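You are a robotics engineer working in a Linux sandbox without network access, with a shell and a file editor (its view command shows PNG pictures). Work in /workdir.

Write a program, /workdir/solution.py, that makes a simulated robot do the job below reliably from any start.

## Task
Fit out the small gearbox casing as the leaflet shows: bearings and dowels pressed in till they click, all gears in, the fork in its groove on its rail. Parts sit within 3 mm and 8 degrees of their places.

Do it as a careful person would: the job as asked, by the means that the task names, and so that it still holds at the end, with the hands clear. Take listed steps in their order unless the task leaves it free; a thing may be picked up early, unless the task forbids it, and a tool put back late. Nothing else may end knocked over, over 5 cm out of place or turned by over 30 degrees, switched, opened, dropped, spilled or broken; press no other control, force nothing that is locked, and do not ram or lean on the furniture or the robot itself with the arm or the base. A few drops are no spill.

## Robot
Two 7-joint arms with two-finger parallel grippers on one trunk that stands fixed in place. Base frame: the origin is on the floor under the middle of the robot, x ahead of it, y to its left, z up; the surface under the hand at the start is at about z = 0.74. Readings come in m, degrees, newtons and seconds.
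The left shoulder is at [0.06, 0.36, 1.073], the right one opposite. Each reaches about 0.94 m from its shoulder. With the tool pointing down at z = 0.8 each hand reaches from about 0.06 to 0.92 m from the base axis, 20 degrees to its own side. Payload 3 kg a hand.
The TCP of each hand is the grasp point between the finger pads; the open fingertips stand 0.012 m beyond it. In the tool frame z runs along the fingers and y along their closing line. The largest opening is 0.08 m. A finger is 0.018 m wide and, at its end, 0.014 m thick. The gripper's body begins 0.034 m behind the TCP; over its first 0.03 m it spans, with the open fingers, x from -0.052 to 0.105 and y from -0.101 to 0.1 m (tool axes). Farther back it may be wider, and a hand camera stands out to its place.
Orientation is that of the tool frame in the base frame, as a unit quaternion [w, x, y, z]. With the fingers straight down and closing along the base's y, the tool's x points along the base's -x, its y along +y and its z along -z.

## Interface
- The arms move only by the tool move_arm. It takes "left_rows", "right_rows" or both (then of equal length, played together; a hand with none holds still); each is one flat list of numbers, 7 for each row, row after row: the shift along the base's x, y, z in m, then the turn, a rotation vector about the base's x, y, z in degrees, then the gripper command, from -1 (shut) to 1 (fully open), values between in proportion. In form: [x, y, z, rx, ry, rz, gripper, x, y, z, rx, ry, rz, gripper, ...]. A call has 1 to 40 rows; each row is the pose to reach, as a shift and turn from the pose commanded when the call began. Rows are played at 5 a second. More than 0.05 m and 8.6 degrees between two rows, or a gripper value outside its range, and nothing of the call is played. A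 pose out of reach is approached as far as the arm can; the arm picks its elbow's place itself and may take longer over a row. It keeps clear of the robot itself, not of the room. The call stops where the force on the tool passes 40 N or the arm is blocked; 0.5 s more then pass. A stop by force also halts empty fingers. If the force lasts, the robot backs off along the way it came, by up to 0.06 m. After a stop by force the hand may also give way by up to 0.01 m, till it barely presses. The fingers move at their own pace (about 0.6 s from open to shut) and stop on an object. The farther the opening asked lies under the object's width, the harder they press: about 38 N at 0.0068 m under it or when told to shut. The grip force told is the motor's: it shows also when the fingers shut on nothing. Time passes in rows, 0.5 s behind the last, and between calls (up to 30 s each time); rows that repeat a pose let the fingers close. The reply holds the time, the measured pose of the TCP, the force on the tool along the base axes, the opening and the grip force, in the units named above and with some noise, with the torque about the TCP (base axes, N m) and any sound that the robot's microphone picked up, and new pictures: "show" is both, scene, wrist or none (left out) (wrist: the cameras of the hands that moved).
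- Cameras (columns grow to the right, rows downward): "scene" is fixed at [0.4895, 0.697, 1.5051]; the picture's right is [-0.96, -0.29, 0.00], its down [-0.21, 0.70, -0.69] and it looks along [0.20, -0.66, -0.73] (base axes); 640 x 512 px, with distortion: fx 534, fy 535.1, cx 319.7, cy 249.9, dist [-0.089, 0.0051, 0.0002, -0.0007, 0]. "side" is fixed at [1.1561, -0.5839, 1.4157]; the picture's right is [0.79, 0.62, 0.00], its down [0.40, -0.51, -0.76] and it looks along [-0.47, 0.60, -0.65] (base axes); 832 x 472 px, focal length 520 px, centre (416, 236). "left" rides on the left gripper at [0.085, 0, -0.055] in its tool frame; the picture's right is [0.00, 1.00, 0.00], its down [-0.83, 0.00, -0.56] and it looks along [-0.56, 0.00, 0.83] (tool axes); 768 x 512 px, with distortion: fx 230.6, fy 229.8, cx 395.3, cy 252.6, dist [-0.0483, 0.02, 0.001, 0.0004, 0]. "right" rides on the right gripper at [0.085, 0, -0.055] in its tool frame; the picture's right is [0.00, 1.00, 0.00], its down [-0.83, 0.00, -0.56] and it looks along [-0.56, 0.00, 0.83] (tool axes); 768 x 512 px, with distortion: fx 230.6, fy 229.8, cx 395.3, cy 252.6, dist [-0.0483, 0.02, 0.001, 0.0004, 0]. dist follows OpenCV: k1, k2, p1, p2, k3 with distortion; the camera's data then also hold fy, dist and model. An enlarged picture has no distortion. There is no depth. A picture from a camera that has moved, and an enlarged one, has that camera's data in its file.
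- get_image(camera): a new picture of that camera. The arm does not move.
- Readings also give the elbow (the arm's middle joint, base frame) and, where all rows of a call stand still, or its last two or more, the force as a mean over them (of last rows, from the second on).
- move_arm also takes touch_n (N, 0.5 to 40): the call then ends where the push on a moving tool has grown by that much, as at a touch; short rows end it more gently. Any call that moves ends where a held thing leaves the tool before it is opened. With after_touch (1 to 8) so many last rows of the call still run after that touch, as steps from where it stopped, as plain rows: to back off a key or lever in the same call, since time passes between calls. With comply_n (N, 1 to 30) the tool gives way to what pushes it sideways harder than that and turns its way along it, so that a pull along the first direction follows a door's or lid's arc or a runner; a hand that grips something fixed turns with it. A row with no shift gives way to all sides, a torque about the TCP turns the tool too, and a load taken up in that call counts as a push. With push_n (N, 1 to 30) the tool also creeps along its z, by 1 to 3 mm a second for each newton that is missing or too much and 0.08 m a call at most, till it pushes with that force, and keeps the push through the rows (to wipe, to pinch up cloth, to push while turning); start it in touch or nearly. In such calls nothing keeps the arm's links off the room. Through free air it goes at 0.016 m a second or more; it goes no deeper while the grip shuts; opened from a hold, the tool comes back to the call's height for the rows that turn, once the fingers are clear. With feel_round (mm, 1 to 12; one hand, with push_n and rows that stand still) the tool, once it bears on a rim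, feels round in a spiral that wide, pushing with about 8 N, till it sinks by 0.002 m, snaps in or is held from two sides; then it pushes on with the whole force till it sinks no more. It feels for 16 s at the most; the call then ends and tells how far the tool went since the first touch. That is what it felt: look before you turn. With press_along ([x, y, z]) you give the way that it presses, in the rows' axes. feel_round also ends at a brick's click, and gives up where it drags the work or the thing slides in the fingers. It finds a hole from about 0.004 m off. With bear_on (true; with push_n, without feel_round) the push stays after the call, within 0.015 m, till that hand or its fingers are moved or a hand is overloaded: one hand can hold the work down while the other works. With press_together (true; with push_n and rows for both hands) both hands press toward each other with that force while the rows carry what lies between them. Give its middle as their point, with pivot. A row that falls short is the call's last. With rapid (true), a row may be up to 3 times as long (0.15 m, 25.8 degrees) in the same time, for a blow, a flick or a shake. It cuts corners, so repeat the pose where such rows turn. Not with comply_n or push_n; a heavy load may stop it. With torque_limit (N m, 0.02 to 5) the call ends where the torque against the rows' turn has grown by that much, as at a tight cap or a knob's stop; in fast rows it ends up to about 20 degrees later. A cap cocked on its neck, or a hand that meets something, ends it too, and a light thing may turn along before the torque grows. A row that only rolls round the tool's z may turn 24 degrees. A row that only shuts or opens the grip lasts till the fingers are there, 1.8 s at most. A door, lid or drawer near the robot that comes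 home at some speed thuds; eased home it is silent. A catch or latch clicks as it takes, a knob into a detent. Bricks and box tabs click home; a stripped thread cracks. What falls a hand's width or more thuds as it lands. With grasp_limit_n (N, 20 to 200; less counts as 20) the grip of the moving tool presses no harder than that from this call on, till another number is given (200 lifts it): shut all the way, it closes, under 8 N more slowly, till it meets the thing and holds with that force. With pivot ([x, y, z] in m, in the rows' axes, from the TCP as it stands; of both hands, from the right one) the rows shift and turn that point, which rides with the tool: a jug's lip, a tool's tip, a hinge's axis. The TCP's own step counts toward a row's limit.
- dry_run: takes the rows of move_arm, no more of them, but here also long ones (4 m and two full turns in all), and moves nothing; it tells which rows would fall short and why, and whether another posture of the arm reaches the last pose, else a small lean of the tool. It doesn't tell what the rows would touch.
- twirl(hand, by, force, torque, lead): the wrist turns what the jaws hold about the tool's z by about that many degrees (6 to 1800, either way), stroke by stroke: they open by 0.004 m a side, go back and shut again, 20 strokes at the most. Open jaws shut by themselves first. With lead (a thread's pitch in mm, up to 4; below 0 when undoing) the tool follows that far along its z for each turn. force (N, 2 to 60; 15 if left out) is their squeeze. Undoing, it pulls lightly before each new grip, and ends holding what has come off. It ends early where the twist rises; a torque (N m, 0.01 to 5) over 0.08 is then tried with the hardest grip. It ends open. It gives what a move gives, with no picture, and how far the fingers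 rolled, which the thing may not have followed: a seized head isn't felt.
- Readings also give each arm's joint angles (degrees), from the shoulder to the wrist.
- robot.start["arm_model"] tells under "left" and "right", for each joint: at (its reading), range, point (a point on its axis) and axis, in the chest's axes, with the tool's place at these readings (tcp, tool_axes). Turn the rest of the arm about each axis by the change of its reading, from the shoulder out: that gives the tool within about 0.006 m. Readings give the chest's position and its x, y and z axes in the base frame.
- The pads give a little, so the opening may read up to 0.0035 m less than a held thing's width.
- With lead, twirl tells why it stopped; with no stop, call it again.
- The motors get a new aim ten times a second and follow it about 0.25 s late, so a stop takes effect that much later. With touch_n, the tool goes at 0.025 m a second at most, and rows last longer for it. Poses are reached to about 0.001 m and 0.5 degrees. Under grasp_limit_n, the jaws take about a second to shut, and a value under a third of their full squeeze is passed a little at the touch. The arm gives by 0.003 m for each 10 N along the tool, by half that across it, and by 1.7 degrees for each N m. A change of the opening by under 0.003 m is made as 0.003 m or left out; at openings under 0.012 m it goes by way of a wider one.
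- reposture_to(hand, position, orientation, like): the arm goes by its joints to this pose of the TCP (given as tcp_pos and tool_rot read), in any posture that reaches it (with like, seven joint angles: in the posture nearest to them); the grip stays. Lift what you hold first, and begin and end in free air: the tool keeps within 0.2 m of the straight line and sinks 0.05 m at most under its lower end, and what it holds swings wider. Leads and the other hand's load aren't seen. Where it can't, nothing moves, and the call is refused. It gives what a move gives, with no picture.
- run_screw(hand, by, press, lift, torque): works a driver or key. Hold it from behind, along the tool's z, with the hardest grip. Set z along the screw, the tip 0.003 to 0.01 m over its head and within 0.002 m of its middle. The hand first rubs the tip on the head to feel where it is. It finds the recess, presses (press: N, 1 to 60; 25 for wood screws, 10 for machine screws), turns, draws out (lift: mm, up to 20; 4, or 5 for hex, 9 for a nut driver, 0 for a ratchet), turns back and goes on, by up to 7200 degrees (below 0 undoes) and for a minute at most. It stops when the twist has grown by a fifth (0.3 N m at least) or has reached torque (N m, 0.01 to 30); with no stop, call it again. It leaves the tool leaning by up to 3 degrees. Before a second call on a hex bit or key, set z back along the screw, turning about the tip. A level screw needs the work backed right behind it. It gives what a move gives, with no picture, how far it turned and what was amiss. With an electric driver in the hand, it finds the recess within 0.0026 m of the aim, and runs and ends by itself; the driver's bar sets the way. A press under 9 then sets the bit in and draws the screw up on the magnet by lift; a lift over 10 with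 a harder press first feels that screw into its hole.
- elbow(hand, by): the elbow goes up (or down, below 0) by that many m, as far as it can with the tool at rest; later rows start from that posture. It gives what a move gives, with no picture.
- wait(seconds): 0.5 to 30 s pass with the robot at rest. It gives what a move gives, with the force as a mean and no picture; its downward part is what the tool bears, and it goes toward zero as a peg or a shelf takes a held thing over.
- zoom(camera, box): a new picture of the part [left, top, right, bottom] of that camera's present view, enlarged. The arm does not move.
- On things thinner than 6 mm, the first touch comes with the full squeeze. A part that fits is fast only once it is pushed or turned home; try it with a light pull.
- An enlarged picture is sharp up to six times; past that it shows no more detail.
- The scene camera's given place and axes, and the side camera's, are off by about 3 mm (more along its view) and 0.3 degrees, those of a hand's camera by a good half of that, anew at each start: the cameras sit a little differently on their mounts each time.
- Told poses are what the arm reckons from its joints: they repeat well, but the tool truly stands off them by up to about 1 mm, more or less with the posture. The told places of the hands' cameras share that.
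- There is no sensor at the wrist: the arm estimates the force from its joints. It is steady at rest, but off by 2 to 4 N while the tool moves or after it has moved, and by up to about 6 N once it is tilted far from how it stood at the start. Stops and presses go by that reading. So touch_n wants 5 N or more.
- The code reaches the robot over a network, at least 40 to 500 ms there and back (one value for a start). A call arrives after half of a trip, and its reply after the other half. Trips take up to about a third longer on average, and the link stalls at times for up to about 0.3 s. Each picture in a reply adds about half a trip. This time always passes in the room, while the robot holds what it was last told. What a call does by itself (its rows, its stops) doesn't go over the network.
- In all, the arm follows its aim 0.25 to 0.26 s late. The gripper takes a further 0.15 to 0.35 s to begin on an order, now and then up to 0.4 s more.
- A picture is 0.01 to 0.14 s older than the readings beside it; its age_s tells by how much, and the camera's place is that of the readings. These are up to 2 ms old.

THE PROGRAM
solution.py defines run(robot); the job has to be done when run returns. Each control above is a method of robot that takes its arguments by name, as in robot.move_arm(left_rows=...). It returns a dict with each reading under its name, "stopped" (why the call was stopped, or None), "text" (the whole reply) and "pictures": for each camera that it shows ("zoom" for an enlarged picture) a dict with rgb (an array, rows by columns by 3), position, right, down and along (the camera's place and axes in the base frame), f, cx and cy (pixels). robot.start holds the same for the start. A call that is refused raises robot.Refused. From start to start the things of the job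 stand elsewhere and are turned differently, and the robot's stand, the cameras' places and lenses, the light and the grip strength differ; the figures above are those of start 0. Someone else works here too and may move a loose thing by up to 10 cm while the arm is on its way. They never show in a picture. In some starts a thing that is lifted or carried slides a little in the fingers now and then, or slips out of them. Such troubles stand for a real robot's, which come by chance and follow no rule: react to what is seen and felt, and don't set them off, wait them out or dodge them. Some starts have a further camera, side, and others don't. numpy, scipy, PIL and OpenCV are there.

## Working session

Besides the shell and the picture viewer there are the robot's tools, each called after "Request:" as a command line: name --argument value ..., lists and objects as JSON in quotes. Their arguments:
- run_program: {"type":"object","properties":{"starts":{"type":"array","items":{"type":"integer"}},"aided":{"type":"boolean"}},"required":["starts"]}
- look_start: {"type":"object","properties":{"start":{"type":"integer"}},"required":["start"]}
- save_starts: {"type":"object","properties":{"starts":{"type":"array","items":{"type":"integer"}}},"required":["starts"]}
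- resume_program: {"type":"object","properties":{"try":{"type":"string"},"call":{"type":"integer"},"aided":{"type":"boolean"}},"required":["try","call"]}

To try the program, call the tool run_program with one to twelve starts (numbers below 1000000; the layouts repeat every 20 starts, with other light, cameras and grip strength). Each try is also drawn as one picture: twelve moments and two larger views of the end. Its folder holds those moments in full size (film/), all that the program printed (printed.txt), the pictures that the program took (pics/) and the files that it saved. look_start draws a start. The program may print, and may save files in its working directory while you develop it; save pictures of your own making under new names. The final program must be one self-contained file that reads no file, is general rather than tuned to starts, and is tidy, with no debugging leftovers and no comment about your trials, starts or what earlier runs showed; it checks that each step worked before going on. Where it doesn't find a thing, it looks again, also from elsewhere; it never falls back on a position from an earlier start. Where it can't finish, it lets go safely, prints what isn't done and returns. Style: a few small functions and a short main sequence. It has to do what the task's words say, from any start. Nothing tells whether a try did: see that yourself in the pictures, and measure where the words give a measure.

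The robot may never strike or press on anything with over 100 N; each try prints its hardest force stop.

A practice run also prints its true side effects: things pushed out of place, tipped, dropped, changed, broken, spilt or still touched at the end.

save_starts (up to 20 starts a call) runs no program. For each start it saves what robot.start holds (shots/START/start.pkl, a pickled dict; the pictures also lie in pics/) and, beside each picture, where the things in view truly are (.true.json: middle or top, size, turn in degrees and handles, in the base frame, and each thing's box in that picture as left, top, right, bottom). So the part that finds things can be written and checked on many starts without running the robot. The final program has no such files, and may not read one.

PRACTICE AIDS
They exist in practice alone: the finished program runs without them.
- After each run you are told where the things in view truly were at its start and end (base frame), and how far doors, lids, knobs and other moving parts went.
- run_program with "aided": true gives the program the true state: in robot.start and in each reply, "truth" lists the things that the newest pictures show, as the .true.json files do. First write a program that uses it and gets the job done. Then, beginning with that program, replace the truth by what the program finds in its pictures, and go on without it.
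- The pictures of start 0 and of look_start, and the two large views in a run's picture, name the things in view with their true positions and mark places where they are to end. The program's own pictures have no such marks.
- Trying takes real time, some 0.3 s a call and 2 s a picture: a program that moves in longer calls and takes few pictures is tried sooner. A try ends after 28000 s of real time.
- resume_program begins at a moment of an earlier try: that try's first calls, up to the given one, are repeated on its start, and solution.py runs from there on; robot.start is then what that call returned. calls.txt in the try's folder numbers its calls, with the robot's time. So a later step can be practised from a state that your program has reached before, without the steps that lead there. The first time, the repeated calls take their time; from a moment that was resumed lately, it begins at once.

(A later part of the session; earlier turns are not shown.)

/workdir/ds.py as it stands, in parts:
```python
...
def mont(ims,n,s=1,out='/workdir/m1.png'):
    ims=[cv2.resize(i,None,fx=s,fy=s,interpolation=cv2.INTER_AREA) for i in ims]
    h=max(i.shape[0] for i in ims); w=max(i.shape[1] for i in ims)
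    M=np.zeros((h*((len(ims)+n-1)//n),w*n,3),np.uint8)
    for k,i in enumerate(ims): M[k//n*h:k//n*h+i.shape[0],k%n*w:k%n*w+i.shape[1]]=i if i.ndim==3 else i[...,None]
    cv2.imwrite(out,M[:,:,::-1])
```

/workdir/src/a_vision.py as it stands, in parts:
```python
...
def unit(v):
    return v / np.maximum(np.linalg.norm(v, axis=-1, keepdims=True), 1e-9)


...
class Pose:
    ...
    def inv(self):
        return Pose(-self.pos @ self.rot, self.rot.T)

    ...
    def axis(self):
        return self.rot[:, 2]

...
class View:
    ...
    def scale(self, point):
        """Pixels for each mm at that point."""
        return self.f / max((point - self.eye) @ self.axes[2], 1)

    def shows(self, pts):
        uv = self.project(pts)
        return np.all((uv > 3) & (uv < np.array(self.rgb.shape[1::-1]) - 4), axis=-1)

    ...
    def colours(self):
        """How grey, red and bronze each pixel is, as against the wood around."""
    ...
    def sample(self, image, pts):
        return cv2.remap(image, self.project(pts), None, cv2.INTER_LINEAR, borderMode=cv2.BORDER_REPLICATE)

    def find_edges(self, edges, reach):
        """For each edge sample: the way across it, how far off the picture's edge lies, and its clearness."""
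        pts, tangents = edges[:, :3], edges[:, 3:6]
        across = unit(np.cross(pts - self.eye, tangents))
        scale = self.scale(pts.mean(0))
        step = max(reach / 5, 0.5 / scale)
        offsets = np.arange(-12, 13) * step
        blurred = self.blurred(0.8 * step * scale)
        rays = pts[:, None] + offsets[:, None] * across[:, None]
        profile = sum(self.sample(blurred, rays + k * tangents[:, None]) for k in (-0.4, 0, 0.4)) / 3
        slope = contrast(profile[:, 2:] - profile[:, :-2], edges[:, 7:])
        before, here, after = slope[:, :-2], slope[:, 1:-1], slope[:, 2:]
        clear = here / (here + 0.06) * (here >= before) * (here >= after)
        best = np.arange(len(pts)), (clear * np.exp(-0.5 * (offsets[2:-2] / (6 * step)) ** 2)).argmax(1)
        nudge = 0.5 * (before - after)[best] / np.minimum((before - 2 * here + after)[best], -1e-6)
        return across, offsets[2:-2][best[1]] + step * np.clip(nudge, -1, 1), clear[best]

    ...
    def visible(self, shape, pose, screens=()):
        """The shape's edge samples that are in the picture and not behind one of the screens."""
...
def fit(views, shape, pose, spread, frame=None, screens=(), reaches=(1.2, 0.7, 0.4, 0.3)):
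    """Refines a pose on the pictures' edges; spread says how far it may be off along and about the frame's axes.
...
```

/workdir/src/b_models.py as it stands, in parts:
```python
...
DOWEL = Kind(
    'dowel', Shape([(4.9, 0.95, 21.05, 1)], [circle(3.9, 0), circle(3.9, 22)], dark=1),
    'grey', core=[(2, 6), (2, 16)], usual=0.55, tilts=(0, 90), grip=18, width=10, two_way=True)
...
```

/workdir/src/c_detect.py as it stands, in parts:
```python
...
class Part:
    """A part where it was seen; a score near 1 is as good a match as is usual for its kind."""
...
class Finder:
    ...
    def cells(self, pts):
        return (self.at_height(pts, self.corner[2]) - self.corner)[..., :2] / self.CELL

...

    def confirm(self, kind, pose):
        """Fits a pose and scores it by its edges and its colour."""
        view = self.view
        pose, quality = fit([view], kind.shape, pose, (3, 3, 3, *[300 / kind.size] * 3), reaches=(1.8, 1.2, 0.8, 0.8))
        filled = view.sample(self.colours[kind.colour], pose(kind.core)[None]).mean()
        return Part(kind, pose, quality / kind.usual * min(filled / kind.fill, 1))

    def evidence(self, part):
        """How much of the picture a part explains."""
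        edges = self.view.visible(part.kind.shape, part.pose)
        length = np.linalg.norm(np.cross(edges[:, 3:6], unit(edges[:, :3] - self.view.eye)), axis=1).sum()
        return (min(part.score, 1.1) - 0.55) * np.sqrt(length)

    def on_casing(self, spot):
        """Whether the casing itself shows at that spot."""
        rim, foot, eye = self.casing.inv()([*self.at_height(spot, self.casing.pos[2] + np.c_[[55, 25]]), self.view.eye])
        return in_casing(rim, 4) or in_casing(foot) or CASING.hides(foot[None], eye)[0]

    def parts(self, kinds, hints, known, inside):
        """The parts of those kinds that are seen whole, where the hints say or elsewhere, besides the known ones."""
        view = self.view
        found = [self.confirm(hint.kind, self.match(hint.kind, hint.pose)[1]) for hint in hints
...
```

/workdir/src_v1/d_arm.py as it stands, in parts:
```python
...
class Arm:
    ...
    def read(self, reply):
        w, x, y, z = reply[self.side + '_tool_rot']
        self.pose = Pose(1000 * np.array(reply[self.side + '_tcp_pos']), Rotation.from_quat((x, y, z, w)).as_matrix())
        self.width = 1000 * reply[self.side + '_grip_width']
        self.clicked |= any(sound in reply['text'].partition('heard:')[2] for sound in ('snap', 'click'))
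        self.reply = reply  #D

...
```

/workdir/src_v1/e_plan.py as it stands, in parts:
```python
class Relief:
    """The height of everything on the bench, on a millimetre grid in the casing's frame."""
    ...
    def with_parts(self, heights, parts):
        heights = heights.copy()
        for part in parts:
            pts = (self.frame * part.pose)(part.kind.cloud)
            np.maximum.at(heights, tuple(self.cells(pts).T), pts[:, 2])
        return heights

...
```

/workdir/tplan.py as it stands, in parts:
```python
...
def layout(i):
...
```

View /workdir/m2.png

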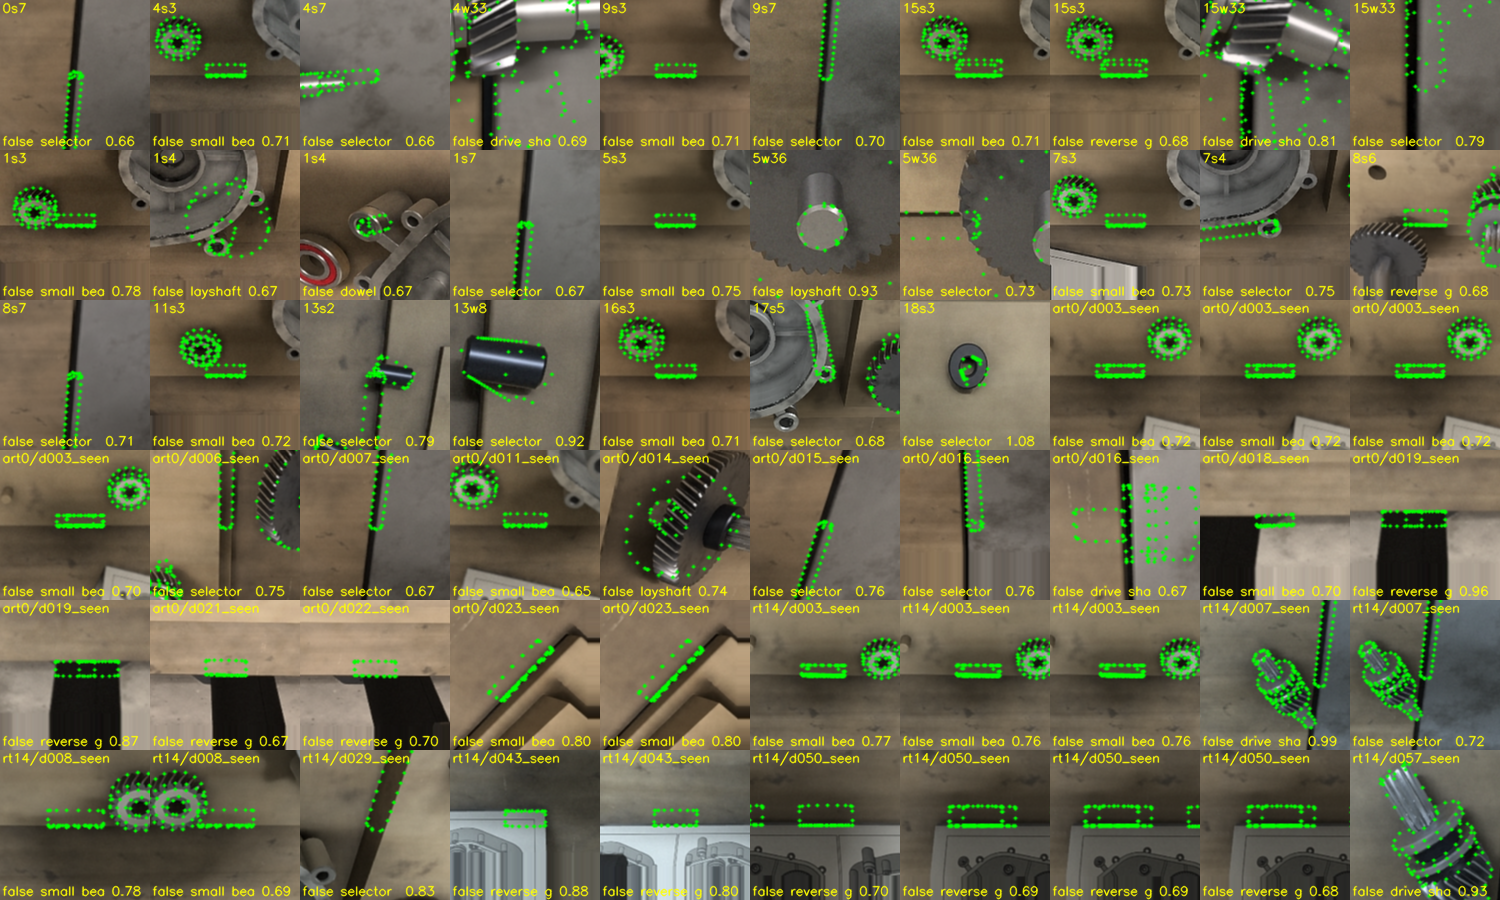

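View /workdir/m1.png

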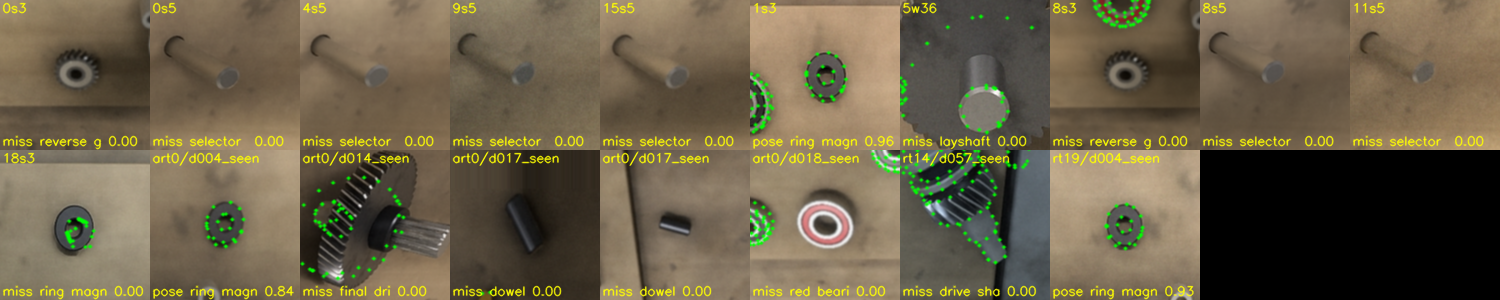

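```bash
cd /workdir && python - <<'E'
s=open('src/c_detect.py').read()
old=s[s.index('    def confirm(self'):s.index('    def on_casing(')]
new='''    def confirm(self, kind, pose):
        """Fits a pose and scores it by its colour and its edges, with those of each direction counting alike."""
        view = self.view
        pose, quality = fit([view], kind.shape, pose, (3, 3, 3, *[300 / kind.size] * 3), reaches=(1.8, 1.2, 0.8, 0.8))
        if quality < 0.5 * kind.usual:
            return Part(kind, pose, 0)
        edges = view.visible(kind.shape, pose)
        across, off, clear = view.find_edges(edges, 0.8)
        agree = clear / (1 + (off * edges[:, 6] / max(0.4, 0.7 / view.scale(pose.pos))) ** 2)
        weight = edges[:, 6] * view.lengths(edges)
        group = np.rint(np.arctan2(*view.axes[:2] @ across.T) / np.pi * 4).astype(int) % 4
        even = np.mean(np.bincount(group, agree * weight, 4) / (np.bincount(group, weight, 4) + 0.5))
        filled = view.sample(self.colours[kind.colour], pose(kind.core)[None]).mean()
        return Part(kind, pose, min(quality, 1.15 * even) / kind.usual * min(filled / kind.fill, 1))

    def evidence(self, part):
        """How much of the picture a part explains."""
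        length = self.view.lengths(self.view.visible(part.kind.shape, part.pose)).sum()
        return (min(part.score, 1.05) - 0.55) * length ** 0.6

'''
s=s.replace(old,new); open('src/c_detect.py','w').write(s)
s=open('src/a_vision.py').read()
s=s.replace('''    def find_edges(self''','''    def lengths(self, edges):
        """What share of its length each edge sample shows."""
        return np.linalg.norm(np.cross(edges[:, 3:6], unit(edges[:, :3] - self.eye)), axis=1)

    def find_edges(self''')
open('src/a_vision.py','w').write(s)
E
export OMP_NUM_THREADS=1 OPENBLAS_NUM_THREADS=1; time python feval.py
```

```text
285 views, cpu/view 2.07
red bearing        hit  48 pose  0 miss  1 false  0 | score min 0.85 p10 0.92 med 0.97 err90 3.0 | false []
small bearing      hit  95 pose  0 miss  0 false  0 | score min 0.84 p10 0.92 med 1.00 err90 3.1 | false []
ring magnet        hit  52 pose  3 miss  0 false  1 | score min 0.82 p10 0.93 med 0.98 err90 4.6 | false [0.66]
final drive wheel  hit  35 pose  0 miss  1 false  0 | score min 0.88 p10 0.94 med 1.01 err90 2.9 | false []
layshaft           hit  50 pose  0 miss  0 false  2 | score min 0.80 p10 0.84 med 0.96 err90 2.5 | false [0.74 0.67]
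reverse gear       hit  37 pose  0 miss  2 false  0 | score min 0.72 p10 0.81 med 1.00 err90 2.1 | false []
drive shaft        hit  35 pose  0 miss  1 false  4 | score min 0.74 p10 0.83 med 1.06 err90 3.2 | false [0.99 0.93 0.81 0.69]
selector fork      hit  38 pose  0 miss  0 false  0 | score min 0.75 p10 0.82 med 0.99 err90 4.0 | false []
selector rail      hit  59 pose  0 miss  6 false  5 | score min 0.66 p10 0.72 med 0.90 err90 2.2 | false [0.77 0.76 0.69 0.68 0.67]
dowel              hit  80 pose  0 miss  6 false  2 | score min 0.69 p10 0.77 med 0.99 err90 2.2 | false [0.67 0.66]
real	5m22.131s
user	9m50.658s
sys	0m3.784s
```

```bash
cd /workdir && sed -i 's/min(quality, 1.15 \* even)/min(quality, 1.25 * even)/' src/c_detect.py
cat > tlay.py <<'E'
from tplan import *
ims=[]
for i in range(20):
    casing,parts=layout(i); rel=Relief(casing,parts); h=rel.with_parts(rel.maps[1]*0,[]) ; h=rel.maps[1]
    a,b=rel.cells((-200,-480)),rel.cells((150,-130)); c=h[a[0]:b[0],a[1]:b[1]]
    im=cv2.applyColorMap(np.clip(c*7,0,255).astype(np.uint8),cv2.COLORMAP_VIRIDIS)[:,:,::-1].copy(); cv2.putText(im,str(i),(3,20),0,.7,(255,255,255),2); ims.append(im)
    print(i,casing.pos[:2].round(),[(casing.inv()(p.middle).round().astype(int).tolist(),round(p.pose.tilt),round(np.degrees(np.arctan2(*p.pose.axis[1::-1])))%180) for p in parts if p.kind is DOWEL])
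ds.mont(ims,5,.85)
E
python tlay.py
```

```text
0 [725.   5.] [([52, -382, 5], 90, 33), ([-95, -353, 5], 90, 73)]
1 [575.  55.] [([-51, -243, 17], 90, 150), ([26, -345, 5], 90, 151)]
2 [625. -45.] [([-88, -375, 5], 90, 163), ([48, -292, 17], 90, 110)]
3 [675.  55.] [([-48, -409, 5], 90, 38), ([-107, -353, 5], 90, 21)]
4 [575.  25.] [([-77, -427, 5], 90, 18), ([7, -296, 17], 90, 102)]
5 [625.  55.] [([-78, -242, 17], 90, 0), ([-16, -282, 17], 90, 76)]
6 [625.  55.] [([72, -392, 5], 90, 77), ([24, -274, 17], 90, 22)]
7 [675. -95.] [([-45, -251, 17], 90, 93), ([-37, -352, 5], 90, 152)]
8 [625.   5.] [([-67, -234, 17], 90, 54), ([-29, -290, 17], 90, 61)]
9 [525. 105.] [([74, -275, 17], 90, 72), ([-69, -304, 17], 90, 163)]
10 [575. -95.] [([-120, -368, 5], 90, 93), ([-31, -301, 17], 90, 80)]
11 [675. 105.] [([-98, -238, 17], 90, 127), ([48, -353, 5], 90, 85)]
12 [625. 105.] [([37, -389, 5], 90, 87), ([7, -289, 17], 90, 46)]
13 [675.   5.] [([-126, -321, 17], 90, 82), ([-82, -353, 5], 90, 63)]
14 [625. -45.] [([77, -386, 5], 90, 16), ([0, -296, 17], 90, 55)]
15 [675. -45.] [([-117, -236, 17], 90, 140), ([-84, -324, 17], 90, 140)]
16 [625. -45.] [([-116, -230, 17], 90, 77), ([-35, -263, 17], 90, 176)]
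17 [725.   5.] [([75, -241, 17], 90, 10), ([-70, -275, 23], 0, 0)]
18 [675.  75.] [([13, -236, 17], 90, 38), ([63, -353, 5], 90, 5)]
19 [525. -45.] [([77, -264, 17], 90, 153), ([-15, -285, 17], 90, 159)]
```

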